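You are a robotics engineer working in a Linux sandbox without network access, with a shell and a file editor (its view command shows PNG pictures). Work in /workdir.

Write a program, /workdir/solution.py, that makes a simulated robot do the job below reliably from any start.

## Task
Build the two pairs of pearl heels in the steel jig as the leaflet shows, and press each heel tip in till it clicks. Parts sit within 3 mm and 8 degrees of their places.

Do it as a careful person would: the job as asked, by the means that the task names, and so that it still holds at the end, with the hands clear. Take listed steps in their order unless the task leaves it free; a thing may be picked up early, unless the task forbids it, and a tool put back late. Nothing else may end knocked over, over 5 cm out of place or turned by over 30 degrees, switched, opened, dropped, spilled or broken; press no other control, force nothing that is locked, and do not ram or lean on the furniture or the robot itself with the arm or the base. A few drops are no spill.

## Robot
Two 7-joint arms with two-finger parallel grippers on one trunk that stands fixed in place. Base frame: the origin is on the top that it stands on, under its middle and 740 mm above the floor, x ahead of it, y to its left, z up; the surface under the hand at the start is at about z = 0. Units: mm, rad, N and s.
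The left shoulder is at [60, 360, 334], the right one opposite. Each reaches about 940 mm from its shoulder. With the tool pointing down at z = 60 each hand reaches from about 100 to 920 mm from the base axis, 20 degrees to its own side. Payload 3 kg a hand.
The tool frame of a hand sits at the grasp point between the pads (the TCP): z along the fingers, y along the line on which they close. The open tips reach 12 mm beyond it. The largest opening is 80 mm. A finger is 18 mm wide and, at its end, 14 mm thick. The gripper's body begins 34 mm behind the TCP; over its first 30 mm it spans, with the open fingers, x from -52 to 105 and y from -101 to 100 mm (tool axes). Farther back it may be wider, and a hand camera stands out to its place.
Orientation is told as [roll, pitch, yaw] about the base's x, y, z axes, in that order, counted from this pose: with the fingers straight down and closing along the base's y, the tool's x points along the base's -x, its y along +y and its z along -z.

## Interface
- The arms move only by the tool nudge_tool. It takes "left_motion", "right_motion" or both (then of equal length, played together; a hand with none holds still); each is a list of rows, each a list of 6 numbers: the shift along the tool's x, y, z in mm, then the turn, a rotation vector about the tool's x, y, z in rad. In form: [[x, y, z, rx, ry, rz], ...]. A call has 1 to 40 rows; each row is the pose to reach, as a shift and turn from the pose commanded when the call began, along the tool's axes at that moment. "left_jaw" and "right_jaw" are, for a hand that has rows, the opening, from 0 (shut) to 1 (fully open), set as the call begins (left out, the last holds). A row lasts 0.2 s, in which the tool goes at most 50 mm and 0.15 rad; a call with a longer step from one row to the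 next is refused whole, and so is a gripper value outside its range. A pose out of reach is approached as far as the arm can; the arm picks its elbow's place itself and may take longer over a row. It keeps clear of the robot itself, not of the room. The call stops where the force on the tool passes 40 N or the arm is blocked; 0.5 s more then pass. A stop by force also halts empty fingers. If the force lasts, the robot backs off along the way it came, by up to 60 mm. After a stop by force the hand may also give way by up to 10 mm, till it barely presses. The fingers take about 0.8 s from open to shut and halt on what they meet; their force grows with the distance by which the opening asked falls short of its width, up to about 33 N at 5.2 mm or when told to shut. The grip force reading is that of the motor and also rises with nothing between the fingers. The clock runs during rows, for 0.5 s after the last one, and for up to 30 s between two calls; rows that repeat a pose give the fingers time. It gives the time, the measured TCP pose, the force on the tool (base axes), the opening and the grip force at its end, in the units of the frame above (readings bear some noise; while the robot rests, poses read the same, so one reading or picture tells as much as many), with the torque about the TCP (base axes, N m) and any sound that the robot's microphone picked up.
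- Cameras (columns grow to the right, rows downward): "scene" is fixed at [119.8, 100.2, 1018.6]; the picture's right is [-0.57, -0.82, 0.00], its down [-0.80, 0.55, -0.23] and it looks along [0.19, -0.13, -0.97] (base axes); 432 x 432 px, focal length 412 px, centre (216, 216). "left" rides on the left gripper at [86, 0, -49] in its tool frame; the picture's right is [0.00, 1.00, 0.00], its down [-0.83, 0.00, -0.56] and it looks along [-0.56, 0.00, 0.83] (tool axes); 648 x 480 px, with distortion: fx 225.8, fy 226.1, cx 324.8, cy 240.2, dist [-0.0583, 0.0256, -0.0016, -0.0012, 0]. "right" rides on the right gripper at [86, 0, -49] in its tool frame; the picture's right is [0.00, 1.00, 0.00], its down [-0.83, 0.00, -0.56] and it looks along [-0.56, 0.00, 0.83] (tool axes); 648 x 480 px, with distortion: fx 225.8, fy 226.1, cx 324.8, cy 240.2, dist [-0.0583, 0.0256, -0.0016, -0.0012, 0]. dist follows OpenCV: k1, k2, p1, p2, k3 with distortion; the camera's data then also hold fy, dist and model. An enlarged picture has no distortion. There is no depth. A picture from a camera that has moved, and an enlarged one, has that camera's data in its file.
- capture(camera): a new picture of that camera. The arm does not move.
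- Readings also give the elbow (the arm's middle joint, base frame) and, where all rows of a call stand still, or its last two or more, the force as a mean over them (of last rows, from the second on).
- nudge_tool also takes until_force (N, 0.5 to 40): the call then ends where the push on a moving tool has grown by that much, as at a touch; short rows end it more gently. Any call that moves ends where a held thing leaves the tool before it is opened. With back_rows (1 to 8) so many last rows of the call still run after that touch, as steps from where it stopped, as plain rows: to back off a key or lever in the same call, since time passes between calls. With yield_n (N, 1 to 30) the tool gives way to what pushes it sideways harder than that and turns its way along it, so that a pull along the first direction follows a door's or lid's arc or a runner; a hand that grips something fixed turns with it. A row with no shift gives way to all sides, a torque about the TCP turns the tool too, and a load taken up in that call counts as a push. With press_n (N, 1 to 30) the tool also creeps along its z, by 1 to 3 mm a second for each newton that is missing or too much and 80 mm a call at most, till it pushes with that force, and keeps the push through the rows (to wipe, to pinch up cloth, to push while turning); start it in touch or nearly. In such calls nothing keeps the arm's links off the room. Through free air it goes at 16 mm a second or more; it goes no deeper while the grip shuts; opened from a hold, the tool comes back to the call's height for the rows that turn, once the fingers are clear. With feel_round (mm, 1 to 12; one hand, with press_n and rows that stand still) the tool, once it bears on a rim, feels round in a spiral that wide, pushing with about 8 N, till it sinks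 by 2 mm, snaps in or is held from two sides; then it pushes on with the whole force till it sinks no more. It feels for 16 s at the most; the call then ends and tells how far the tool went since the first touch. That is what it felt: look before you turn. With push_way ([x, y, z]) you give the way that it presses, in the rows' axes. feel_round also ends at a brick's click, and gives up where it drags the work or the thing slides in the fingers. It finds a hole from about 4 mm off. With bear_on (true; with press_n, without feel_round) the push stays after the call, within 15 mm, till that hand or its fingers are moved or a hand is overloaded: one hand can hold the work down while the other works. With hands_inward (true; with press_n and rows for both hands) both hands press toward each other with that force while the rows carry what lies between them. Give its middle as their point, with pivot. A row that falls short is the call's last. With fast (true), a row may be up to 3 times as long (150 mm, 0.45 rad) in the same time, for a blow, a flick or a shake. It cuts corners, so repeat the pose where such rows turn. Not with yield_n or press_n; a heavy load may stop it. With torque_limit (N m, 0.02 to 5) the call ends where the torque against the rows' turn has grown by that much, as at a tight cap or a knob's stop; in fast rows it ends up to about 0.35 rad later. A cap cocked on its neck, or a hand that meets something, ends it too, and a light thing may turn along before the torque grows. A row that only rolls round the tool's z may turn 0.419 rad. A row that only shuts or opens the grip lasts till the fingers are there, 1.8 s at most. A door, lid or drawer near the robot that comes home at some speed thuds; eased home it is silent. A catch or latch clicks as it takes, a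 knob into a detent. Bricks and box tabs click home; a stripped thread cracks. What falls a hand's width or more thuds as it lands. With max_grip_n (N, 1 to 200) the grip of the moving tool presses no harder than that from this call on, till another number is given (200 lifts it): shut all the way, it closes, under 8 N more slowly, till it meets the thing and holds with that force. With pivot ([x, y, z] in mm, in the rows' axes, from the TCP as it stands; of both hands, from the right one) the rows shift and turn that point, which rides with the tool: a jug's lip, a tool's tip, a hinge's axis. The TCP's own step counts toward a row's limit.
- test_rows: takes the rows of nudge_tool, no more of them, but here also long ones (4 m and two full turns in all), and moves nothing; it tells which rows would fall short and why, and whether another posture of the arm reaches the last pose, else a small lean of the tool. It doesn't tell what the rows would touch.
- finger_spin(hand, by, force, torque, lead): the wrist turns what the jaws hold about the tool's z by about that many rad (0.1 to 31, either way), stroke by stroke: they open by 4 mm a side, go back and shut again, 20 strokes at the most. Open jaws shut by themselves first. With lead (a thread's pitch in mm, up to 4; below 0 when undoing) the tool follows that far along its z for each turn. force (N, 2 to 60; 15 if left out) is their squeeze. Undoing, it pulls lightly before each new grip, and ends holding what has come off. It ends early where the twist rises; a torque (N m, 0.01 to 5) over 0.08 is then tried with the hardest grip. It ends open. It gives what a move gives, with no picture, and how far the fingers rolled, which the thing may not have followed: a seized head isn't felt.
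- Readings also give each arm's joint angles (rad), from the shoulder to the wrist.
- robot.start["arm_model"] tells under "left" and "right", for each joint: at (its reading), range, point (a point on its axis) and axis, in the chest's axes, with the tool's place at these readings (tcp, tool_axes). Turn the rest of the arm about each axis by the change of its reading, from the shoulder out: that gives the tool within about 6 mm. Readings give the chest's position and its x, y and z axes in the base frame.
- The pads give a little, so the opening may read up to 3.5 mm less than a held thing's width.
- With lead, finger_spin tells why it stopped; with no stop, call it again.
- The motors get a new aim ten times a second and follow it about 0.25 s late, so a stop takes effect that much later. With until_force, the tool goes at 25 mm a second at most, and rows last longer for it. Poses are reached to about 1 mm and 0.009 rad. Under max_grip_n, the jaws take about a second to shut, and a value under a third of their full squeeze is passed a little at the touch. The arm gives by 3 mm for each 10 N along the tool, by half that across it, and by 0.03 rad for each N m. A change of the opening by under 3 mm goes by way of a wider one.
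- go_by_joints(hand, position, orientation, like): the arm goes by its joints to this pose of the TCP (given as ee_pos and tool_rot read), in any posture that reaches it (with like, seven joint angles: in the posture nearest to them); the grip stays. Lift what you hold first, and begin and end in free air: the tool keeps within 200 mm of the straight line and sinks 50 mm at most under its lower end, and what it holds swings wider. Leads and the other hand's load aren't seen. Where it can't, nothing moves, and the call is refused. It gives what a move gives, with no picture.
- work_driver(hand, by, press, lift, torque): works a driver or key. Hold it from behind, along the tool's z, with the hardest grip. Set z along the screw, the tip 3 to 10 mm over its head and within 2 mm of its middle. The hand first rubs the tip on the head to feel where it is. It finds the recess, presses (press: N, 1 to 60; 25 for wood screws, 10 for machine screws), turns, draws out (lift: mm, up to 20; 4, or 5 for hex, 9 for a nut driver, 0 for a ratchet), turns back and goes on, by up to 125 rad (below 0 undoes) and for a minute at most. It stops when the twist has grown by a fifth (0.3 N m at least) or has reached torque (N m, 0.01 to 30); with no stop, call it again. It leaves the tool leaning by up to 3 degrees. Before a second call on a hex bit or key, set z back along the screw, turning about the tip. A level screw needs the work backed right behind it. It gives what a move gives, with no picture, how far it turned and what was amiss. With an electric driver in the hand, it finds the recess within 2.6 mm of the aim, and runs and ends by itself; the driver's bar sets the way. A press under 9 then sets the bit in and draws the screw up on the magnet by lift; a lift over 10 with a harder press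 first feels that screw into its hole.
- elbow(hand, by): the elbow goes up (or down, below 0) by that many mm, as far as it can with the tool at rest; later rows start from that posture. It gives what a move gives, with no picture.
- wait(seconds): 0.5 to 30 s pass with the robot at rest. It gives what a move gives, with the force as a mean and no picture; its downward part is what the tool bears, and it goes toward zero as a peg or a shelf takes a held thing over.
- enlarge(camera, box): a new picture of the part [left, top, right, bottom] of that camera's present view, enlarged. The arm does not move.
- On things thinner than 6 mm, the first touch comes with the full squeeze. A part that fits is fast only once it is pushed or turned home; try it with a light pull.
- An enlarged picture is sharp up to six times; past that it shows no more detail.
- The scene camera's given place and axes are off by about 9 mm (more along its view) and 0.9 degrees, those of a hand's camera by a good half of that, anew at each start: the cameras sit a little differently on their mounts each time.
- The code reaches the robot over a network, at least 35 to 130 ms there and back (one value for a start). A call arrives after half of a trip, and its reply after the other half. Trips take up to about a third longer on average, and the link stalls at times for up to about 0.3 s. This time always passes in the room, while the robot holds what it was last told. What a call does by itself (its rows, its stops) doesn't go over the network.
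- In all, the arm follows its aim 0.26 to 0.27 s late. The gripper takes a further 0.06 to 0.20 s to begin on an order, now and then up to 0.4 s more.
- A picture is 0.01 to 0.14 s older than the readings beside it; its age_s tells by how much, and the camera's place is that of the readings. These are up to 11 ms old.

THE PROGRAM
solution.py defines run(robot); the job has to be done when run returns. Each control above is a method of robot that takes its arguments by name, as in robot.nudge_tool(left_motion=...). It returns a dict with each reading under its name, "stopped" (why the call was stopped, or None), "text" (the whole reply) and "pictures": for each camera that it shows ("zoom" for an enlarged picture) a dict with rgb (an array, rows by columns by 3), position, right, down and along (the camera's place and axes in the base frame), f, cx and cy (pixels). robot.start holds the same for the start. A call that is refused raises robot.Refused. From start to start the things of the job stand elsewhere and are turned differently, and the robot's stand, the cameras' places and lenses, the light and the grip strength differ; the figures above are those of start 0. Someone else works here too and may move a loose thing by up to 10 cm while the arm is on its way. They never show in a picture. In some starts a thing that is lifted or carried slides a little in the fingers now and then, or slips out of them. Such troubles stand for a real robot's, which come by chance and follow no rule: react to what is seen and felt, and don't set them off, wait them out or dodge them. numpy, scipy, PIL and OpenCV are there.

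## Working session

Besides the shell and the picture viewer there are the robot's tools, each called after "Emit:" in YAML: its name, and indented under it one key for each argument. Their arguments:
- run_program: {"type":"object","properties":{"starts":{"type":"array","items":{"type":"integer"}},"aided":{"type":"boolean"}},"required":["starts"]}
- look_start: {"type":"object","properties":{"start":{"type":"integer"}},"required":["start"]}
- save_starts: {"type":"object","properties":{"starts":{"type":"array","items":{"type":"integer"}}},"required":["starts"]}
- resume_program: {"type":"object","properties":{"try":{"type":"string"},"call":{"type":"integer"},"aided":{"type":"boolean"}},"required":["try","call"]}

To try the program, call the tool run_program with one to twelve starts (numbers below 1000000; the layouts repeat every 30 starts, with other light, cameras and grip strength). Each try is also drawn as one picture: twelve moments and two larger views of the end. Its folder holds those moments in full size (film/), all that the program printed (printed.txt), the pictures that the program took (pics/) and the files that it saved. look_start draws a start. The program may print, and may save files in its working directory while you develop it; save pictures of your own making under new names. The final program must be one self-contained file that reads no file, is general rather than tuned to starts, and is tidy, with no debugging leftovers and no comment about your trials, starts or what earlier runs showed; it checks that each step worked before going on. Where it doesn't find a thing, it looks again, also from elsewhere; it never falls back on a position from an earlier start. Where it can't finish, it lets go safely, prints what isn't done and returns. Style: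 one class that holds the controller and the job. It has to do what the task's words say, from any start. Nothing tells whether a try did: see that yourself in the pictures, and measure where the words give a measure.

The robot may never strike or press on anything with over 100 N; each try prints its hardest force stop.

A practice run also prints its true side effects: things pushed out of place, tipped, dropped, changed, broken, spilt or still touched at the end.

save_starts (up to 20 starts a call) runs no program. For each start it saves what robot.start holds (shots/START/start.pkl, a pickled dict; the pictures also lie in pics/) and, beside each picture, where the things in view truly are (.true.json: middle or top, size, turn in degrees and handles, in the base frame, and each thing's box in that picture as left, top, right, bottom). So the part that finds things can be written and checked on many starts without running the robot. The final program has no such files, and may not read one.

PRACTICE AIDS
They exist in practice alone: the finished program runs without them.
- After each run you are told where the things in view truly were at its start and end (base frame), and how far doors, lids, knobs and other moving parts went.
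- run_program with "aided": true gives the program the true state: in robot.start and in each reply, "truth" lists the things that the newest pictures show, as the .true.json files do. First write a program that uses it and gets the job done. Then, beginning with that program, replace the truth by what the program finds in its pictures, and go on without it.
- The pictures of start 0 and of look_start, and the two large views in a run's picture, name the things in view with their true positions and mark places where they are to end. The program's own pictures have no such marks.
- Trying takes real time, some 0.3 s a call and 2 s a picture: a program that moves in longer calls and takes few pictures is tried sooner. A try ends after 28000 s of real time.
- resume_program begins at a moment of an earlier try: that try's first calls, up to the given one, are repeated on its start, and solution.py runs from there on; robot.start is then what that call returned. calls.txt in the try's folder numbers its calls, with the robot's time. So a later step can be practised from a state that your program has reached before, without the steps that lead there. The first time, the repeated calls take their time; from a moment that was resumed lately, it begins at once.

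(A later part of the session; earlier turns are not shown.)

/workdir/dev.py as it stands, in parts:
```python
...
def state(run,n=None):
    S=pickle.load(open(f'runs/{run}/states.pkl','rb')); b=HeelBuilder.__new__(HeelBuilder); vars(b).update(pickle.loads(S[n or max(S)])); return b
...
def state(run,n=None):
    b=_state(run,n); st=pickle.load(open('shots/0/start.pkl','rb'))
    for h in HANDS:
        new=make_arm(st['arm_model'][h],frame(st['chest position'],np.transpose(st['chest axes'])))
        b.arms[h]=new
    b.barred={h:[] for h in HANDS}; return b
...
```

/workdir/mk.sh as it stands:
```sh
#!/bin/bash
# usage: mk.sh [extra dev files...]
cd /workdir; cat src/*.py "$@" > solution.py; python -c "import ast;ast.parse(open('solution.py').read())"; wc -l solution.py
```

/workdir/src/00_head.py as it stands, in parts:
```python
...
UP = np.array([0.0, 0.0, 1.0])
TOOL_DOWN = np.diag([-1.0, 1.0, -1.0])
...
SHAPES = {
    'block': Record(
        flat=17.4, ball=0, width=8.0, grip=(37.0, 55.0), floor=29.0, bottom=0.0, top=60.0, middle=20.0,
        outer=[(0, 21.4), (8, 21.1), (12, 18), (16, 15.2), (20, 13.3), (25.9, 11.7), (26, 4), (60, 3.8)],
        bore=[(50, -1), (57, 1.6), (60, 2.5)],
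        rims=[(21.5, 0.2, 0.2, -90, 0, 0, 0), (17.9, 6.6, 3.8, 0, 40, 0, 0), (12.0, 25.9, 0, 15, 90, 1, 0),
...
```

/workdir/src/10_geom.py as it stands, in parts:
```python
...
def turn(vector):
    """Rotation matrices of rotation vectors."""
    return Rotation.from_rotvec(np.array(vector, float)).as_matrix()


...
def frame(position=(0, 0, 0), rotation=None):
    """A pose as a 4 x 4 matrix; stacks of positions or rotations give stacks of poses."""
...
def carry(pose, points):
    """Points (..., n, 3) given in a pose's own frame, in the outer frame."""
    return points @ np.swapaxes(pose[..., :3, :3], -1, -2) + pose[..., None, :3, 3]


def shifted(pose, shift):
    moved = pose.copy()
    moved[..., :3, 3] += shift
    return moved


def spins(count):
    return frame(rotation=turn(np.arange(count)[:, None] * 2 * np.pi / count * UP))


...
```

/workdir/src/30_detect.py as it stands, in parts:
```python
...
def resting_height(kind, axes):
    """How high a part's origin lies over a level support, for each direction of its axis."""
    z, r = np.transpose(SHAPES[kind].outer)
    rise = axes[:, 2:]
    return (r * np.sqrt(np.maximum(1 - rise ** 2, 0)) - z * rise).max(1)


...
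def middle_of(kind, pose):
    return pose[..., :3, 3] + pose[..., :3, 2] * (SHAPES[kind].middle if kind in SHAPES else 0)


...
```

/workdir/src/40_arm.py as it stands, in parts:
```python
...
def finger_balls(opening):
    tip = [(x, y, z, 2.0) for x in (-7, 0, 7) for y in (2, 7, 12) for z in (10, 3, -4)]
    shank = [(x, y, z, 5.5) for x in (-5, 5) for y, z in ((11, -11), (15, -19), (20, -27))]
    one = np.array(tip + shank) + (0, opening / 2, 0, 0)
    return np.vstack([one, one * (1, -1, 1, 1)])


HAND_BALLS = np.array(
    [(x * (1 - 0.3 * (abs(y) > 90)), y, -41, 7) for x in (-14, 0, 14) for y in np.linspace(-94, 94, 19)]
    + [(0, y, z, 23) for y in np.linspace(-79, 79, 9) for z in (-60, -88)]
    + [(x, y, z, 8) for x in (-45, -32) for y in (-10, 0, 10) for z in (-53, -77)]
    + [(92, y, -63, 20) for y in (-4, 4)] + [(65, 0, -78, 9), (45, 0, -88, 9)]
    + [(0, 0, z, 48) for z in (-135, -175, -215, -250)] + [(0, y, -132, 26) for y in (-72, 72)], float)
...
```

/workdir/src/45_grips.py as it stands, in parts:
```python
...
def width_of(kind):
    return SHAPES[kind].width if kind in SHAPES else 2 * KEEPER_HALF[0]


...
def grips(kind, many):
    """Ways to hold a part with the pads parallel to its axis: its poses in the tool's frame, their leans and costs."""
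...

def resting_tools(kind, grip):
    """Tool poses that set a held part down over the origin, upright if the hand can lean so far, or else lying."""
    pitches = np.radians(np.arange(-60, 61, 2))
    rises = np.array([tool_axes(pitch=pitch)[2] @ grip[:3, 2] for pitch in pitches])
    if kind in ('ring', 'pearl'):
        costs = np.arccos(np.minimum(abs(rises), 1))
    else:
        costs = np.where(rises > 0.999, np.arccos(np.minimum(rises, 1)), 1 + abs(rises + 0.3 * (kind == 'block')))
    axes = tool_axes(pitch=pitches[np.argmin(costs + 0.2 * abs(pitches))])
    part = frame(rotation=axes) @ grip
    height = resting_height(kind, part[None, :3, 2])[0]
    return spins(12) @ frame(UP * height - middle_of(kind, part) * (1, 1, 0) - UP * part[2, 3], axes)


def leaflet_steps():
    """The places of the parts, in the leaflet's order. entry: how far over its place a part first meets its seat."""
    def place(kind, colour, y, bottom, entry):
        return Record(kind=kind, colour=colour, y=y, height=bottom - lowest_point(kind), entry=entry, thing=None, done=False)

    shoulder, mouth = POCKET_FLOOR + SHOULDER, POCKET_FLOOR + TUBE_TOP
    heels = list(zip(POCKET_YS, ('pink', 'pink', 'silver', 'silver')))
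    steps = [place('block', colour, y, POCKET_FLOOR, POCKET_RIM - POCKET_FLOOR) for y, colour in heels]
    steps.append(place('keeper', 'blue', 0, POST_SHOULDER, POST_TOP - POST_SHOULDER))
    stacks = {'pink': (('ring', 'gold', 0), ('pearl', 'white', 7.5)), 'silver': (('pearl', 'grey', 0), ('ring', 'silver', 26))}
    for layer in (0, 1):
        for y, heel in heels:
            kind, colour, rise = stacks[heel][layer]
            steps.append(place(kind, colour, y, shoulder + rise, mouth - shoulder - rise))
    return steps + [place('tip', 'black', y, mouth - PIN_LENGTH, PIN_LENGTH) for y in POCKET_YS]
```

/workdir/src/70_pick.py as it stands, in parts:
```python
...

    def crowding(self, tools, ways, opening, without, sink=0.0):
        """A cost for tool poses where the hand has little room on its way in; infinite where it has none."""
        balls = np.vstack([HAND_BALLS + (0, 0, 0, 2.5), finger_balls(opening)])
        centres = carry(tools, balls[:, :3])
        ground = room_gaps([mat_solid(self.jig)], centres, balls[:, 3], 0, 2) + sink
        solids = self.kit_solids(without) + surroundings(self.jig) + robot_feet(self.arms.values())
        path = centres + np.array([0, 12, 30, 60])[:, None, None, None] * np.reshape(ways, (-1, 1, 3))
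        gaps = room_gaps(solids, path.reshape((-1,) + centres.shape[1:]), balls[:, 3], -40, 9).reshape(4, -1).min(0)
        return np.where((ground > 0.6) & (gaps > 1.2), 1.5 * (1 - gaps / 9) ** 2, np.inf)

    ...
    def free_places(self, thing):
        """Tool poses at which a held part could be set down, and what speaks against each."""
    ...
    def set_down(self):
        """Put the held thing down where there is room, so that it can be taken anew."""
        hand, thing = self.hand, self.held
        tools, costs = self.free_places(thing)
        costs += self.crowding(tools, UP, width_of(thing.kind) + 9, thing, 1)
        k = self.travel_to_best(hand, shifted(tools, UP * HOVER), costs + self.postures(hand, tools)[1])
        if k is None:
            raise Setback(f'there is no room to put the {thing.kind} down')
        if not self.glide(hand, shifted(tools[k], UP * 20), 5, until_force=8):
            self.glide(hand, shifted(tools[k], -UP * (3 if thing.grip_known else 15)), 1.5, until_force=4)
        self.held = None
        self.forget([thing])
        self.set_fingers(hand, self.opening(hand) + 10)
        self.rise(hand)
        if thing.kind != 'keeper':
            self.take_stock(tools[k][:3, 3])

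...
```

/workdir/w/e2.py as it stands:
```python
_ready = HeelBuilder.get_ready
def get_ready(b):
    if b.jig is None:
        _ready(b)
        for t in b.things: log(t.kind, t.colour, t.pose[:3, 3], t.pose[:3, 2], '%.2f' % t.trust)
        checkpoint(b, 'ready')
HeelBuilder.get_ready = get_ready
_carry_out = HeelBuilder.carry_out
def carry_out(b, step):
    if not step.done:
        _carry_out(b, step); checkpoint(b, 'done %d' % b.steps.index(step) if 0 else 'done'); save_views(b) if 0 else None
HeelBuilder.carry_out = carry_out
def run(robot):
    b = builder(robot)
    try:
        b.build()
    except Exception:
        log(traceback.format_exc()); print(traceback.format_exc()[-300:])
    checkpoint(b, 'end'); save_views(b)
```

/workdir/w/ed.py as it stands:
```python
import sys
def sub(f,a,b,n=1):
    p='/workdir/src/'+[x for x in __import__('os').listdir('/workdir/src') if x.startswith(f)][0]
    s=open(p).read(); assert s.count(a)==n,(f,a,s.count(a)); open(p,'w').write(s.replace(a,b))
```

Emit:
run_program:
  starts: [3,4,6]

```text
start 3: the program ran to its end; ended at 255 s after 127 calls; force stops 0; side effects: none; picture: runs/022_start3/film.png
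truly, at the start (base frame, mm): keeper plate middle [466.0, -296.0, 25.0], turned -90.0 degrees; pink heel block middle [290.0, 91.0, 39.0], turned 128.0 degrees; gold crystal ring middle [246.0, -660.0, 13.0], turned 47.0 degrees; white pearl middle [421.0, 17.0, 22.0], turned 104.0 degrees; pink heel block middle [287.0, -483.0, 39.0], turned -52.0 degrees; gold crystal ring middle [193.0, 5.0, 13.0], turned 159.0 degrees; white pearl middle [367.0, -486.0, 22.0], turned 109.0 degrees; silver heel block middle [45.0, -553.0, 30.0], turned -107.0 degrees; silver crystal ring middle [376.0, -78.0, 13.0], turned -56.0 degrees; grey pearl middle [363.0, -686.0, 22.0], turned -176.0 degrees; silver heel block middle [408.0, 117.0, 39.0], turned -135.0 degrees; silver crystal ring middle [184.0, -323.0, 13.0], turned 165.0 degrees; heel tip middle [358.0, -24.0, 21.0], turned 85.0 degrees; heel tip middle [455.0, -111.0, 21.0], turned -126.0 degrees; heel tip middle [446.0, -481.0, 21.0], turned -111.0 degrees; heel tip middle [193.0, -514.0, 21.0], turned 106.0 degrees
truly, at the end (base frame, mm): keeper plate middle [466.0, -296.0, 25.0], turned -90.0 degrees; pink heel block middle [290.0, 91.0, 39.0], turned 128.0 degrees; gold crystal ring middle [246.0, -660.0, 13.0], turned 47.0 degrees; white pearl middle [421.0, 17.0, 22.0], turned 104.0 degrees; pink heel block middle [287.0, -483.0, 39.0], turned -52.0 degrees; gold crystal ring middle [193.0, 5.0, 13.0], turned 159.0 degrees; white pearl middle [367.0, -486.0, 22.0], turned 109.0 degrees; silver heel block middle [45.0, -553.0, 30.0], turned -107.0 degrees; silver crystal ring middle [376.0, -78.0, 13.0], turned -56.0 degrees; grey pearl middle [363.0, -686.0, 22.0], turned -176.0 degrees; silver heel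 block middle [408.0, 117.0, 39.0], turned -135.0 degrees; silver crystal ring middle [351.0, 44.0, 13.0], turned 65.0 degrees; heel tip middle [358.0, -24.0, 21.0], turned 85.0 degrees; heel tip middle [455.0, -111.0, 21.0], turned -126.0 degrees; heel tip middle [446.0, -481.0, 21.0], turned -111.0 degrees; heel tip middle [193.0, -514.0, 21.0], turned 106.0 degrees

start 4: the program ran to its end; ended at 236 s after 116 calls; force stops 0; side effects: hl ring1 is still touched; picture: runs/022_start4/film.png
truly, at the start (base frame, mm): keeper plate middle [466.0, 104.0, 25.0], turned -90.0 degrees; pink heel block middle [189.0, 345.0, 39.0], turned -115.0 degrees; gold crystal ring middle [261.0, -145.0, 13.0], turned -113.0 degrees; white pearl middle [484.0, 365.0, 22.0], turned 120.0 degrees; pink heel block middle [146.0, -113.0, 30.0], turned -7.0 degrees; gold crystal ring middle [174.0, 264.0, 10.0], turned -104.0 degrees; white pearl middle [319.0, -66.0, 22.0], turned -102.0 degrees; silver heel block middle [434.0, -110.0, 39.0], turned 67.0 degrees; grey pearl middle [491.0, -195.0, 22.0], turned -159.0 degrees; silver heel block middle [364.0, 485.0, 39.0], turned 149.0 degrees; silver crystal ring middle [257.0, -215.0, 13.0], turned 0.0 degrees; grey pearl middle [292.0, 462.0, 22.0], turned -139.0 degrees; heel tip middle [208.0, 225.0, 21.0], turned 61.0 degrees; heel tip middle [238.0, 442.0, 21.0], turned -131.0 degrees; heel tip middle [151.0, 102.0, 12.0], turned -160.0 degrees; heel tip middle [208.0, -185.0, 21.0], turned -53.0 degrees
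truly, at the end (base frame, mm): keeper plate middle [466.0, 104.0, 25.0], turned -90.0 degrees; pink heel block middle [189.0, 345.0, 39.0], turned -115.0 degrees; white pearl middle [484.0, 365.0, 22.0], turned 120.0 degrees; pink heel block middle [146.0, -113.0, 30.0], turned -7.0 degrees; gold crystal ring middle [160.0, 235.0, 137.0], turned -104.0 degrees; white pearl middle [319.0, -66.0, 22.0], turned -102.0 degrees; silver heel block middle [434.0, -110.0, 39.0], turned 67.0 degrees; silver crystal ring middle [166.0, 475.0, 4.0], turned -146.0 degrees; grey pearl middle [491.0, -195.0, 22.0], turned -159.0 degrees; silver heel block middle [364.0, 485.0, 39.0], turned 149.0 degrees; grey pearl middle [292.0, 462.0, 22.0], turned -139.0 degrees; heel tip middle [208.0, 225.0, 21.0], turned 61.0 degrees; heel tip middle [238.0, 442.0, 21.0], turned -131.0 degrees; heel tip middle [151.0, 102.0, 12.0], turned -160.0 degrees; heel tip middle [208.0, -185.0, 21.0], turned -53.0 degrees; heel jig middle [346.0, 104.0, 28.0], turned -90.0 degrees
The hands are not quite clear: there is no room to put the ring down.

start 6: the program ran to its end; ended at 316 s after 142 calls; force stops 0; side effects: none; picture: runs/022_start6/film.png
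truly, at the start (base frame, mm): keeper plate middle [466.0, -296.0, 25.0], turned -90.0 degrees; pink heel block middle [499.0, -2.0, 39.0], turned 75.0 degrees; gold crystal ring middle [346.0, -656.0, 13.0], turned 116.0 degrees; white pearl middle [320.0, -20.0, 22.0], turned -8.0 degrees; pink heel block middle [205.0, -422.0, 39.0], turned 57.0 degrees; gold crystal ring middle [190.0, -121.0, 13.0], turned -147.0 degrees; white pearl middle [192.0, -199.0, 22.0], turned 164.0 degrees; silver heel block middle [476.0, -596.0, 39.0], turned -51.0 degrees; silver crystal ring middle [312.0, 27.0, 13.0], turned 8.0 degrees; grey pearl middle [182.0, -285.0, 22.0], turned 8.0 degrees; silver heel block middle [460.0, 88.0, 39.0], turned 120.0 degrees; grey pearl middle [196.0, 66.0, 22.0], turned 61.0 degrees; heel tip middle [242.0, -52.0, 21.0], turned -2.0 degrees; heel tip middle [241.0, -520.0, 21.0], turned -28.0 degrees; heel tip middle [233.0, -15.0, 21.0], turned -143.0 degrees; heel tip middle [389.0, -628.0, 21.0], turned -167.0 degrees
truly, at the end (base frame, mm): keeper plate middle [466.0, -296.0, 25.0], turned -90.0 degrees; pink heel block middle [499.0, -2.0, 39.0], turned 75.0 degrees; gold crystal ring middle [346.0, -656.0, 13.0], turned 116.0 degrees; white pearl middle [320.0, -20.0, 22.0], turned -8.0 degrees; pink heel block middle [205.0, -422.0, 39.0], turned 57.0 degrees; gold crystal ring middle [190.0, -121.0, 13.0], turned -147.0 degrees; white pearl middle [192.0, -199.0, 22.0], turned 164.0 degrees; silver heel block middle [476.0, -596.0, 39.0], turned -52.0 degrees; silver crystal ring middle [312.0, 27.0, 13.0], turned 8.0 degrees; grey pearl middle [411.0, -56.0, 22.0], turned -21.0 degrees; silver heel block middle [460.0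, 88.0, 39.0], turned 120.0 degrees; silver crystal ring middle [93.0, -538.0, 4.0], turned 108.0 degrees; grey pearl middle [196.0, 66.0, 22.0], turned 61.0 degrees; heel tip middle [242.0, -52.0, 21.0], turned -2.0 degrees; heel tip middle [241.0, -520.0, 21.0], turned -29.0 degrees; heel tip middle [233.0, -15.0, 21.0], turned -143.0 degrees
```

```bash
cd /workdir && for s in 3 4 6; do echo "#### $s"; awk '/TIGHT/{f=1} f' runs/022_start$s/log.txt | cut -c1-230 | head -70; done
```

```text
#### 3
TIGHT ring [ 184.22 -323.51   12.74]
drag 4.404576630679846 left [11.65 43.47  0.  ] [-0.71  0.12 -0.7 ] [ 184.22 -323.51   12.74] [12.96]
  78 go r t 158 [340.7, -144.8, 463.7] [0.0, 0.199, 0.532] F [-1.2, -0.7, -0.1] w 79.8 0.1   
  79 go r t 160 [229.8, -360.2, 559.3] [0.003, 0.004, 0.0] F [-0.2, -0.9, 0.4] w 79.8 0.0   
  80 go l t 163 [407.9, 43.7, 465.7] [-0.079, 0.312, -0.209] F [-0.1, -0.2, 0.3] w 80.3 0.0   
  81 go l t 165 [193.5, -278.6, 141.9] [0.001, 0.801, -0.176] F [0.6, 1.6, 0.7] w 80.3 0.0   
  83 nu l t 167 [194.4, -279.6, 141.7] [0.002, 0.8, -0.176] F [-0.1, -0.2, 0.2] w 80.3 0.0 {'left_jaw': 1.0}  
  85 nu l t 171 [194.7, -278.9, 55.6] [0.002, 0.801, -0.178] F [-0.1, 0.5, 0.5] w 80.3 0.1 {'until_force': 8}  
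  86 nu l t 173 [195.0, -279.2, 45.4] [0.0, 0.799, -0.178] F [0.3, 0.5, 0.5] w 80.3 0.1 {'until_force': 8}  
  87 nu l t 174 [193.4, -280.0, 38.7] [0.002, 0.799, -0.176] F [-0.3, 0.3, 0.4] w 80.3 0.0 {'until_force': 8}  
  88 nu l t 175 [194.4, -279.9, 35.2] [0.002, 0.799, -0.176] F [-0.1, -0.4, -0.4] w 80.3 0.1 {'until_force': 8}  
  89 nu l t 176 [194.6, -279.5, 31.9] [-0.002, 0.799, -0.178] F [0.1, -0.3, 1.2] w 80.3 0.1 {'until_force': 3} stopped in row 6 (left hand): FORCE 
  90 nu l t 182 [205.6, -236.0, 31.5] [-0.009, 0.799, -0.184] F [0.1, -2.3, 3.2] w 80.3 0.0 {'press_n': 4}  
  91 nu l t 185 [204.1, -236.2, 148.9] [0.0, 0.799, -0.176] F [-0.8, -0.1, 0.6] w 80.3 0.0   
92 go_by_joints REFUSED it found no way there; nothing moved {'hand': 'left', 'position': [245.726, -322.576, 268.62], 'orientation': [-0.003, 0.403, -0.001], 'like': [1.106, 0.658, 0.144, 1.286, 0.299, 1.351, 1.139]}
  94 nu l t 188 [245.7, -323.6, 266.6] [0.005, 0.403, 0.007] F [0.1, 0.4, 0.5] w 80.3 0.1   
led None [-0.03 -1.02 -2.02] [-0.12  0.03  0.18 -0.01 -0.11 -0.01  0.06]
== CHECKPOINT 97 shifted cpu 95
TIGHT ring [ 191.84 -289.76   12.8 ]
  98 go l t 195 [376.6, -261.8, 199.5] [-0.438, -0.006, -1.089] F [0.0, 0.8, 0.1] w 80.3 0.0   
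  99 go l t 198 [190.6, -290.3, 135.0] [0.004, -0.438, -2.656] F [-0.6, 0.6, -0.3] w 80.3 0.1   
  104 go l t 205 [191.7, -290.2, 134.6] [0.0, -0.52, -2.452] F [0.0, 0.3, 0.7] w 80.3 0.0   
  106 nu l t 208 [191.4, -289.9, 70.9] [0.0, -0.522, -2.454] F [-0.4, 0.3, -0.5] w 38.7 0.0 {'until_force': 10, 'left_jaw': 0.49}  
take ring silver trust 0.77 sup 0.42 [ 191.08 -289.98   12.89] [-0.08 -0.02 -0.12] [-0. -0.  1.] cost 5.85 True
  108 nu l t 210 [191.3, -290.3, 46.1] [0.0, -0.522, -2.454] F [0.8, -0.1, -0.3] w 38.7 0.1 {'until_force': 8}  
  109 nu l t 211 [191.3, -290.3, 39.3] [0.0, -0.522, -2.454] F [0.3, 0.1, 0.5] w 38.7 0.0 {'until_force': 8}  
  110 nu l t 212 [190.6, -288.9, 32.1] [0.0, -0.522, -2.454] F [0.7, -0.1, 0.3] w 38.7 0.1 {'until_force': 8}  
  111 nu l t 214 [190.9, -290.1, 25.4] [0.0, -0.522, -2.454] F [0.0, 1.3, -0.3] w 38.7 0.0 {'until_force': 5}  
at [-0.14 -0.13  0.54]
  112 nu l t 215 [190.9, -290.1, 25.4] [0.0, -0.522, -2.454] F [0.5, 0.7, 0.4] w 23.5 25.0 {'left_jaw': 0.0}  
  113 nu l t 218 [190.0, -290.2, 135.2] [0.0, -0.52, -2.454] F [0.2, -0.1, 0.3] w 23.5 24.5   
  114 go l t 220 [291.2, -118.1, 151.1] [-0.131, -0.222, 2.889] F [-0.2, -0.5, -0.4] w 23.5 24.6   
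  115 go l t 223 [350.6, 44.1, 135.0] [0.0, -0.525, 2.1] F [0.2, 0.1, -0.4] w 23.5 24.9   
  116 nu l t 227 [350.8, 44.3, 45.3] [0.0, -0.525, 2.091] F [-0.6, 0.4, 0.1] w 23.5 25.1 {'until_force': 8}  
  117 nu l t 231 [350.9, 44.2, 25.5] [0.0, -0.525, 2.091] F [-0.4, -0.6, 0.2] w 23.5 24.8 {'until_force': 4} stopped in row 16 (left hand): FORCE 
  118 nu l t 232 [350.9, 44.2, 25.4] [0.0, -0.525, 2.091] F [-0.5, 0.4, -0.4] w 33.5 0.0 {'left_jaw': 0.42}  
  119 nu l t 234 [351.2, 44.7, 149.2] [0.0, -0.524, 2.091] F [0.2, 0.2, -0.1] w 33.5 0.2   
  120 nu l t 235 [351.2, 44.8, 148.9] [0.0, -0.525, 2.091] F [-0.3, -0.8, -0.6] w 79.3 0.1 {'left_jaw': 1.0}  
  121 go l t 241 [382.6, -8.5, 268.5] [-0.005, 0.407, -1.049] F [0.0, 0.5, -0.4] w 79.3 0.0   
== CHECKPOINT 126 shifted cpu 114
  127 go l t 255 [229.8, 360.3, 559.0] [-0.002, 0.01, 0.0] F [-0.6, -0.3, -0.2] w 79.3 0.0   
== CHECKPOINT 127 end cpu 114
#### 4
TIGHT ring [135.32 443.2    4.33]
drag 7.091364961356981 left [31.82 31.82  0.  ] [-0.54 -0.64 -0.54] [135.32 443.2    4.33] [1.56]
  75 go l t 150 [103.4, 476.0, 133.6] [-0.003, 1.0, 0.873] F [-0.2, -0.2, -0.2] w 80.1 0.0   
  77 nu l t 151 [103.6, 476.0, 133.7] [-0.004, 1.0, 0.871] F [0.0, 0.2, -0.8] w 80.1 0.1 {'left_jaw': 1.0}  
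  79 nu l t 156 [104.1, 476.7, 48.5] [-0.004, 1.0, 0.871] F [-0.1, -0.7, -0.3] w 80.1 0.0 {'until_force': 8}  
  80 nu l t 157 [103.7, 476.3, 36.7] [-0.003, 1.002, 0.871] F [-0.1, 0.6, -0.1] w 80.1 0.1 {'until_force': 8}  
  81 nu l t 158 [104.6, 476.4, 32.6] [-0.003, 1.0, 0.871] F [-1.0, 0.2, 0.1] w 80.1 0.0 {'until_force': 8}  
  82 nu l t 159 [105.0, 476.2, 28.0] [-0.002, 1.0, 0.873] F [0.2, -0.1, -0.1] w 80.1 0.1 {'until_force': 8}  
  83 nu l t 161 [103.9, 475.8, 21.8] [-0.005, 1.0, 0.869] F [1.2, 0.2, 0.5] w 80.1 0.0 {'until_force': 3} stopped in row 6 (left hand): FORCE 
  84 nu l t 167 [135.3, 507.4, 21.4] [-0.016, 1.004, 0.859] F [-1.2, -1.8, 3.9] w 80.0 0.0 {'press_n': 4}  
  85 nu l t 169 [134.9, 507.9, 150.7] [-0.004, 0.998, 0.871] F [-0.2, -0.1, 0.1] w 80.1 0.0   
  86 go l t 171 [212.9, 528.1, 245.8] [0.119, 0.614, 1.12] F [0.4, 0.5, 0.1] w 80.1 0.1   
== CHECKPOINT 93 shifted cpu 115
TIGHT ring [174.18 265.54   9.68]
  94 go l t 196 [229.0, 360.1, 559.7] [0.0, 0.009, 0.003] F [0.1, 0.0, -0.7] w 80.1 0.2   
  95 go r t 198 [432.6, -61.3, 366.7] [0.011, 0.101, 1.526] F [0.1, -0.3, -0.7] w 80.0 0.1   
  96 go r t 200 [168.0, 249.5, 131.2] [-0.159, -0.489, 2.939] F [1.0, 0.1, 0.5] w 80.0 0.1   
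  106 nu r t 221 [158.3, 237.4, 129.0] [-0.279, -0.396, 2.807] F [-0.5, 0.1, -0.5] w 80.0 0.1   
  108 nu r t 224 [165.4, 252.3, 65.7] [-0.277, -0.394, 2.807] F [0.0, -0.5, 0.6] w 30.6 0.0 {'until_force': 10, 'right_jaw': 0.39}  
take ring gold trust 0.70 sup 0.44 [174.56 263.95   9.73] [ 0.47 -0.23  0.59] [-0.51 -0.01  0.86] cost 8.08 True
  110 nu r t 226 [168.8, 256.3, 43.5] [-0.277, -0.394, 2.807] F [-0.5, 0.3, 0.5] w 30.6 0.1 {'until_force': 8}  
  111 nu r t 228 [169.3, 259.3, 36.4] [-0.277, -0.394, 2.807] F [-0.4, 0.1, -0.3] w 30.6 0.1 {'until_force': 8}  
  112 nu r t 229 [170.8, 261.0, 30.0] [-0.277, -0.394, 2.807] F [0.7, 0.4, -0.3] w 30.6 0.0 {'until_force': 8}  
  113 nu r t 230 [172.0, 261.5, 22.2] [-0.277, -0.394, 2.807] F [0.0, 0.6, -1.0] w 30.6 0.1 {'until_force': 5}  
at [ 0.79 -0.52 -0.33]
  114 nu r t 231 [171.9, 261.5, 22.1] [-0.277, -0.394, 2.807] F [0.0, -0.6, 0.4] w 23.5 21.5 {'right_jaw': 0.0}  
  115 nu r t 234 [159.2, 236.8, 128.9] [-0.277, -0.394, 2.807] F [-0.4, -0.3, 0.8] w 23.5 21.5   
SETBACK there is no room to put the ring down
  116 nu r t 236 [157.4, 232.1, 148.9] [-0.277, -0.394, 2.807] F [0.9, 0.0, 1.1] w 23.5 21.2   
SETBACK there is no room to put the ring down
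SETBACK there is no room to put the ring down
SETBACK there is no room to put the ring down
SETBACK there is no room to put the ring down
SETBACK there is no room to put the ring down
SETBACK there is no room to put the ring down
== CHECKPOINT 116 end cpu 140
#### 6
TIGHT ring [  81.7  -495.5     5.93]
drag 1.3923042465103288 right [ 11.65 -43.47   0.  ] [-0.29  0.79 -0.54] [  81.7  -495.5     5.93] [23.68]
  86 go r t 201 [377.6, -403.2, 181.6] [-0.094, 0.693, -0.145] F [-0.3, -0.5, 0.1] w 80.2 0.1   
  87 go r t 204 [41.2, -516.2, 135.4] [-0.002, 0.997, -1.224] F [0.4, 0.2, 0.4] w 80.2 0.0   
  89 nu r t 205 [41.5, -516.4, 135.5] [-0.003, 0.997, -1.222] F [0.0, 0.3, 0.4] w 80.2 0.1 {'right_jaw': 1.0}  
  91 nu r t 210 [41.6, -515.4, 50.1] [-0.004, 0.998, -1.221] F [-0.5, 0.2, 0.2] w 80.2 0.1 {'until_force': 8}  
  92 nu r t 211 [40.9, -517.0, 39.4] [-0.004, 0.998, -1.223] F [-0.1, 0.4, 0.3] w 80.2 0.1 {'until_force': 8}  
  93 nu r t 212 [41.4, -515.4, 35.0] [-0.003, 0.997, -1.224] F [0.0, 0.0, 0.9] w 80.2 0.0 {'until_force': 8}  
  94 nu r t 213 [41.4, -515.2, 29.9] [-0.004, 0.998, -1.223] F [0.0, 0.3, 0.4] w 80.2 0.1 {'until_force': 8}  
  95 nu r t 215 [40.7, -516.5, 22.0] [-0.002, 0.998, -1.222] F [0.4, -0.7, 1.0] w 80.2 0.0 {'until_force': 3}  
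  96 nu r t 221 [53.0, -559.7, 21.8] [0.009, 0.998, -1.21] F [-1.6, 0.3, 4.4] w 79.8 0.1 {'press_n': 4}  
  97 nu r t 223 [51.7, -560.8, 149.1] [-0.004, 0.995, -1.224] F [0.2, -0.1, 0.3] w 80.2 0.0   
  98 go r t 225 [72.0, -603.8, 253.2] [0.047, 0.613, -1.538] F [0.5, 0.0, 0.3] w 80.2 0.1   
== CHECKPOINT 101 shifted cpu 143
TIGHT pearl [ 181.88 -284.59   23.5 ]
  102 go r t 238 [230.6, -359.9, 559.1] [0.002, 0.007, -0.002] F [0.5, 0.1, -0.4] w 80.2 0.0   
  103 go l t 240 [396.0, 19.1, 455.5] [-0.239, -0.277, -1.48] F [0.5, 0.2, 1.0] w 80.0 0.0   
  104 go l t 242 [184.7, -283.6, 138.3] [0.0, -0.524, -2.621] F [-0.4, -0.3, -0.6] w 80.0 0.0   
  116 nu l t 266 [183.7, -283.4, 137.0] [0.0, -0.524, -2.619] F [-0.3, 0.2, 0.0] w 80.0 0.1   
  118 nu l t 270 [184.4, -284.1, 71.7] [0.0, -0.524, -2.619] F [0.7, -1.3, 0.5] w 44.0 0.1 {'until_force': 10, 'left_jaw': 0.55}  
take pearl grey trust 0.68 sup 0.42 [ 181.66 -285.17   21.87] [0.06 0.02 0.07] [-0. -0.  1.] cost 4.81 True
  120 nu l t 272 [185.1, -284.7, 48.5] [0.0, -0.524, -2.619] F [0.5, 0.0, 0.3] w 44.0 0.2 {'until_force': 8}  
  121 nu l t 273 [183.4, -282.5, 41.9] [0.0, -0.524, -2.621] F [-0.8, -0.6, 0.2] w 44.0 0.0 {'until_force': 8}  
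  122 nu l t 274 [183.7, -283.2, 34.9] [0.0, -0.524, -2.619] F [-1.0, 0.2, 0.6] w 44.0 0.0 {'until_force': 8}  
  123 nu l t 275 [183.4, -282.8, 27.2] [0.0, -0.524, -2.619] F [-0.3, 0.7, -0.1] w 44.0 0.0 {'until_force': 5}  
at [-0.92  0.84  0.07]
  124 nu l t 276 [183.3, -282.8, 27.0] [0.0, -0.524, -2.619] F [0.2, -0.2, -0.2] w 28.1 26.7 {'left_jaw': 0.0}  
  125 nu l t 279 [184.2, -282.4, 136.3] [0.0, -0.522, -2.62] F [-0.3, 0.2, -0.5] w 28.1 27.0   
  126 go l t 281 [413.5, -55.9, 137.3] [0.002, -0.524, -3.142] F [-0.5, 0.2, -0.6] w 28.1 26.8   
  127 nu l t 286 [414.0, -56.5, 46.0] [0.002, -0.524, -3.142] F [0.5, 0.6, 0.1] w 28.1 27.0 {'until_force': 8}  
  128 nu l t 289 [413.7, -56.4, 27.0] [0.002, -0.524, -3.142] F [0.3, -0.3, -0.7] w 28.1 27.2 {'until_force': 4} stopped in row 16 (left hand): FORCE 
  129 nu l t 290 [413.7, -56.4, 26.9] [0.002, -0.524, -3.142] F [-0.3, 0.3, -0.5] w 38.0 0.1 {'left_jaw': 0.48}  
  130 nu l t 293 [413.8, -54.5, 151.5] [0.002, -0.524, -3.142] F [0.4, 0.7, -0.4] w 38.0 0.0   
  131 nu l t 294 [413.9, -54.4, 151.3] [0.002, -0.524, -3.14] F [-0.2, 0.3, -0.1] w 80.2 0.1 {'left_jaw': 1.0}  
  132 go l t 298 [447.9, -102.3, 268.5] [0.002, 0.401, -1.044] F [0.1, 0.3, -0.1] w 80.2 0.0   
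== CHECKPOINT 140 shifted cpu 183
  141 go l t 314 [434.8, 188.9, 511.3] [0.0, 0.197, -0.515] F [-0.8, 0.2, -0.2] w 80.2 0.1   
  142 go l t 316 [230.0, 359.8, 558.9] [0.0, 0.007, -0.005] F [-0.9, -0.4, 0.1] w 80.2 0.1   
== CHECKPOINT 142 end cpu 183
```

```bash
cd /workdir && export OMP_NUM_THREADS=1 OPENBLAS_NUM_THREADS=1; cat > w/p.py <<'E'
from ed import sub
import re
s=open('/workdir/src/45_grips.py').read()
a=s.index('def resting_tools'); b=s.index('def leaflet_steps')
s=s[:a]+'''def resting_tools(kind, grip):
    """Tool poses that set a held part down over the origin, upright if the hand can lean so far, or else lying."""
    pitches = np.radians(np.arange(-60, 61, 2))
    tools = frame(rotation=turn(pitches[:, None] * (0, 1, 0)) @ TOOL_DOWN)
    parts = tools @ grip
    hand, fingers = ((carry(tools, balls[:, :3])[..., 2] - balls[:, 3]).min(1) for balls in (HAND_BALLS, finger_balls(0)))
    heights = np.maximum(resting_height(kind, parts[:, :3, 2]) - parts[:, 2, 3], 1 - fingers)
    rises = parts[:, 2, 2]
    if kind in ('ring', 'pearl'):
        costs = np.arccos(np.minimum(abs(rises), 1))
    else:
        costs = np.where(rises > 0.999, np.arccos(np.minimum(rises, 1)), 1 + abs(rises + 0.3 * (kind == 'block')))
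    k = np.argmin(costs + 0.2 * abs(pitches) + np.maximum(6 - hand - heights, 0))
    return spins(12) @ shifted(tools[k], UP * heights[k] - middle_of(kind, parts[k]) * (1, 1, 0))


'''+s[b:]
open('/workdir/src/45_grips.py','w').write(s)
sub('70',"def crowding(self, tools, ways, opening, without, sink=0.0):","def crowding(self, tools, ways, opening, without):")
sub('70',"balls[:, 3], 0, 2) + sink","balls[:, 3], 0, 2)")
sub('70',"width_of(thing.kind) + 9, thing, 1)","width_of(thing.kind) + 9, thing)")
E
cd w && python p.py; cd ..; cat > w/a.py <<'E'
from dev import *
b=state('022_start4'); t=b.held; print(t.grip)
tools,costs=b.free_places(t); costs+=b.crowding(tools,UP,34,t); print(np.isfinite(costs).sum(),len(costs)); k=costs.argmin(); print(tools[k],tools[k]@t.grip)
for kind in SHAPES:
    poses,leans,c=grips(kind,False)
    for l in np.unique(leans):
        g=poses[leans==l][c[leans==l].argmin()]; T=resting_tools(kind,g)[0]; P=T@g
        print(kind,'%4.0f'%np.degrees(l),'pitch %4.0f'%np.degrees(np.arcsin(T[2,0])),'rise %.2f'%P[2,2],'drop %.1f'%(P[2,3]-resting_height(kind,P[None,:3,2])[0]))
E
./py w/a.py
```

```text
[[ 0.57 -0.29 -0.77  6.58]
 [-0.45 -0.89  0.    0.  ]
 [-0.69  0.34 -0.64 10.5 ]
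 [ 0.    0.    0.    1.  ]]
100 192
[[  0.75  -0.5   -0.43 350.45]
 [ -0.43  -0.87   0.25 344.15]
 [ -0.5    0.    -0.87  28.35]
 [  0.     0.     0.     1.  ]] [[  0.95   0.08  -0.3  350.84]
 [ -0.03   0.98   0.17 343.92]
 [  0.31  -0.15   0.94  15.97]
 [  0.     0.     0.     1.  ]]
block -180 pitch   50 rise -0.64 drop 1.0
block -165 pitch   50 rise -0.42 drop 3.5
block -150 pitch   42 rise -0.31 drop 4.6
block -135 pitch   28 rise -0.29 drop 6.0
block -120 pitch   12 rise -0.31 drop 5.9
block -105 pitch   -2 rise -0.29 drop 4.2
block  -90 pitch  -18 rise -0.31 drop 6.3
block  -75 pitch  -28 rise -0.22 drop 3.1
block  -60 pitch   60 rise 1.00 drop 0.0
block  -45 pitch   44 rise 1.00 drop -0.0
block  -30 pitch   30 rise 1.00 drop 0.0
block  -15 pitch   14 rise 1.00 drop -0.0
block    0 pitch    0 rise 1.00 drop 0.0
block   15 pitch  -14 rise 1.00 drop -0.0
block   30 pitch  -30 rise 1.00 drop 0.0
block   45 pitch  -44 rise 1.00 drop -0.0
block   60 pitch   48 rise -0.31 drop 6.6
block   75 pitch   32 rise -0.29 drop 6.1
block   90 pitch   18 rise -0.31 drop 6.3
block  105 pitch    2 rise -0.29 drop 4.2
block  120 pitch  -12 rise -0.31 drop 5.9
block  135 pitch  -28 rise -0.29 drop 6.0
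block  150 pitch  -28 rise -0.53 drop 1.8
block  165 pitch  -28 rise -0.73 drop 0.0
ring -180 pitch    0 rise -1.00 drop 9.3
ring -165 pitch  -14 rise -1.00 drop 10.5
ring -150 pitch  -28 rise -1.00 drop 11.1
ring -135 pitch  -28 rise -0.96 drop 8.7
ring -120 pitch  -28 rise -0.85 drop 6.1
ring -105 pitch  -28 rise -0.68 drop 5.5
ring  -90 pitch   50 rise 0.77 drop 0.0
ring  -30 pitch   30 rise 1.00 drop -0.0
ring  -15 pitch   14 rise 1.00 drop -0.0
ring    0 pitch    0 rise 1.00 drop 0.3
ring   15 pitch  -14 rise 1.00 drop -0.0
ring   30 pitch  -28 rise 1.00 drop -0.0
ring   90 pitch   50 rise -0.77 drop 9.2
ring  105 pitch   50 rise -0.91 drop 9.3
ring  120 pitch   50 rise -0.98 drop 9.4
ring  135 pitch   44 rise -1.00 drop 11.2
ring  150 pitch   30 rise -1.00 drop 11.5
ring  165 pitch   14 rise -1.00 drop 10.5
pearl -180 pitch    0 rise -1.00 drop 0.0
pearl -165 pitch  -14 rise -1.00 drop 1.3
pearl -150 pitch  -28 rise -1.00 drop 1.9
pearl -135 pitch  -28 rise -0.96 drop 0.5
pearl -120 pitch  -28 rise -0.85 drop 0.2
pearl -105 pitch  -28 rise -0.68 drop 0.2
pearl  -90 pitch   50 rise 0.77 drop 0.0
pearl  -75 pitch   50 rise 0.91 drop 0.0
pearl  -60 pitch   50 rise 0.98 drop 0.0
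pearl  -45 pitch   44 rise 1.00 drop 0.0
pearl  -30 pitch   30 rise 1.00 drop 0.0
pearl  -15 pitch   14 rise 1.00 drop -0.0
pearl    0 pitch    0 rise 1.00 drop 0.0
pearl   15 pitch  -14 rise 1.00 drop -0.0
pearl   30 pitch  -30 rise 1.00 drop 0.0
pearl   45 pitch  -30 rise 0.97 drop 0.0
pearl   60 pitch  -30 rise 0.87 drop 0.0
pearl   75 pitch  -28 rise 0.68 drop 0.2
pearl   90 pitch   50 rise -0.77 drop 0.0
pearl  105 pitch   50 rise -0.91 drop 0.0
pearl  120 pitch   50 rise -0.98 drop 0.7
pearl  135 pitch   44 rise -1.00 drop 1.9
pearl  150 pitch   30 rise -1.00 drop 2.2
pearl  165 pitch   14 rise -1.00 drop 1.3
tip -180 pitch   50 rise -0.64 drop 4.3
tip -165 pitch   50 rise -0.42 drop 4.4
tip -150 pitch   50 rise -0.17 drop 5.2
tip -135 pitch   44 rise -0.02 drop 6.3
tip -120 pitch   30 rise 0.00 drop 6.5
tip -105 pitch   14 rise -0.02 drop 5.6
tip  -90 pitch    0 rise 0.00 drop 4.3
tip  -75 pitch  -14 rise 0.02 drop 6.3
tip  -60 pitch  -28 rise 0.03 drop 0.0
tip  -45 pitch   44 rise 1.00 drop 0.0
tip  -30 pitch   30 rise 1.00 drop 0.0
tip  -15 pitch   14 rise 1.00 drop 0.0
tip    0 pitch    0 rise 1.00 drop 0.0
tip   15 pitch  -14 rise 1.00 drop 0.0
tip   30 pitch  -30 rise 1.00 drop 0.0
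tip   45 pitch   44 rise 0.02 drop 4.0
tip   60 pitch   30 rise 0.00 drop 0.0
tip   75 pitch   14 rise 0.02 drop 6.3
tip   90 pitch    0 rise 0.00 drop 4.3
tip  105 pitch  -14 rise -0.02 drop 5.6
tip  120 pitch  -28 rise -0.03 drop 6.2
tip  135 pitch  -28 rise -0.29 drop 5.0
tip  150 pitch  -28 rise -0.53 drop 4.6
tip  165 pitch  -28 rise -0.73 drop 4.8
```

```bash
cd /workdir && ./mk.sh w/spy.py w/e2.py
```

```text
2197 solution.py
```

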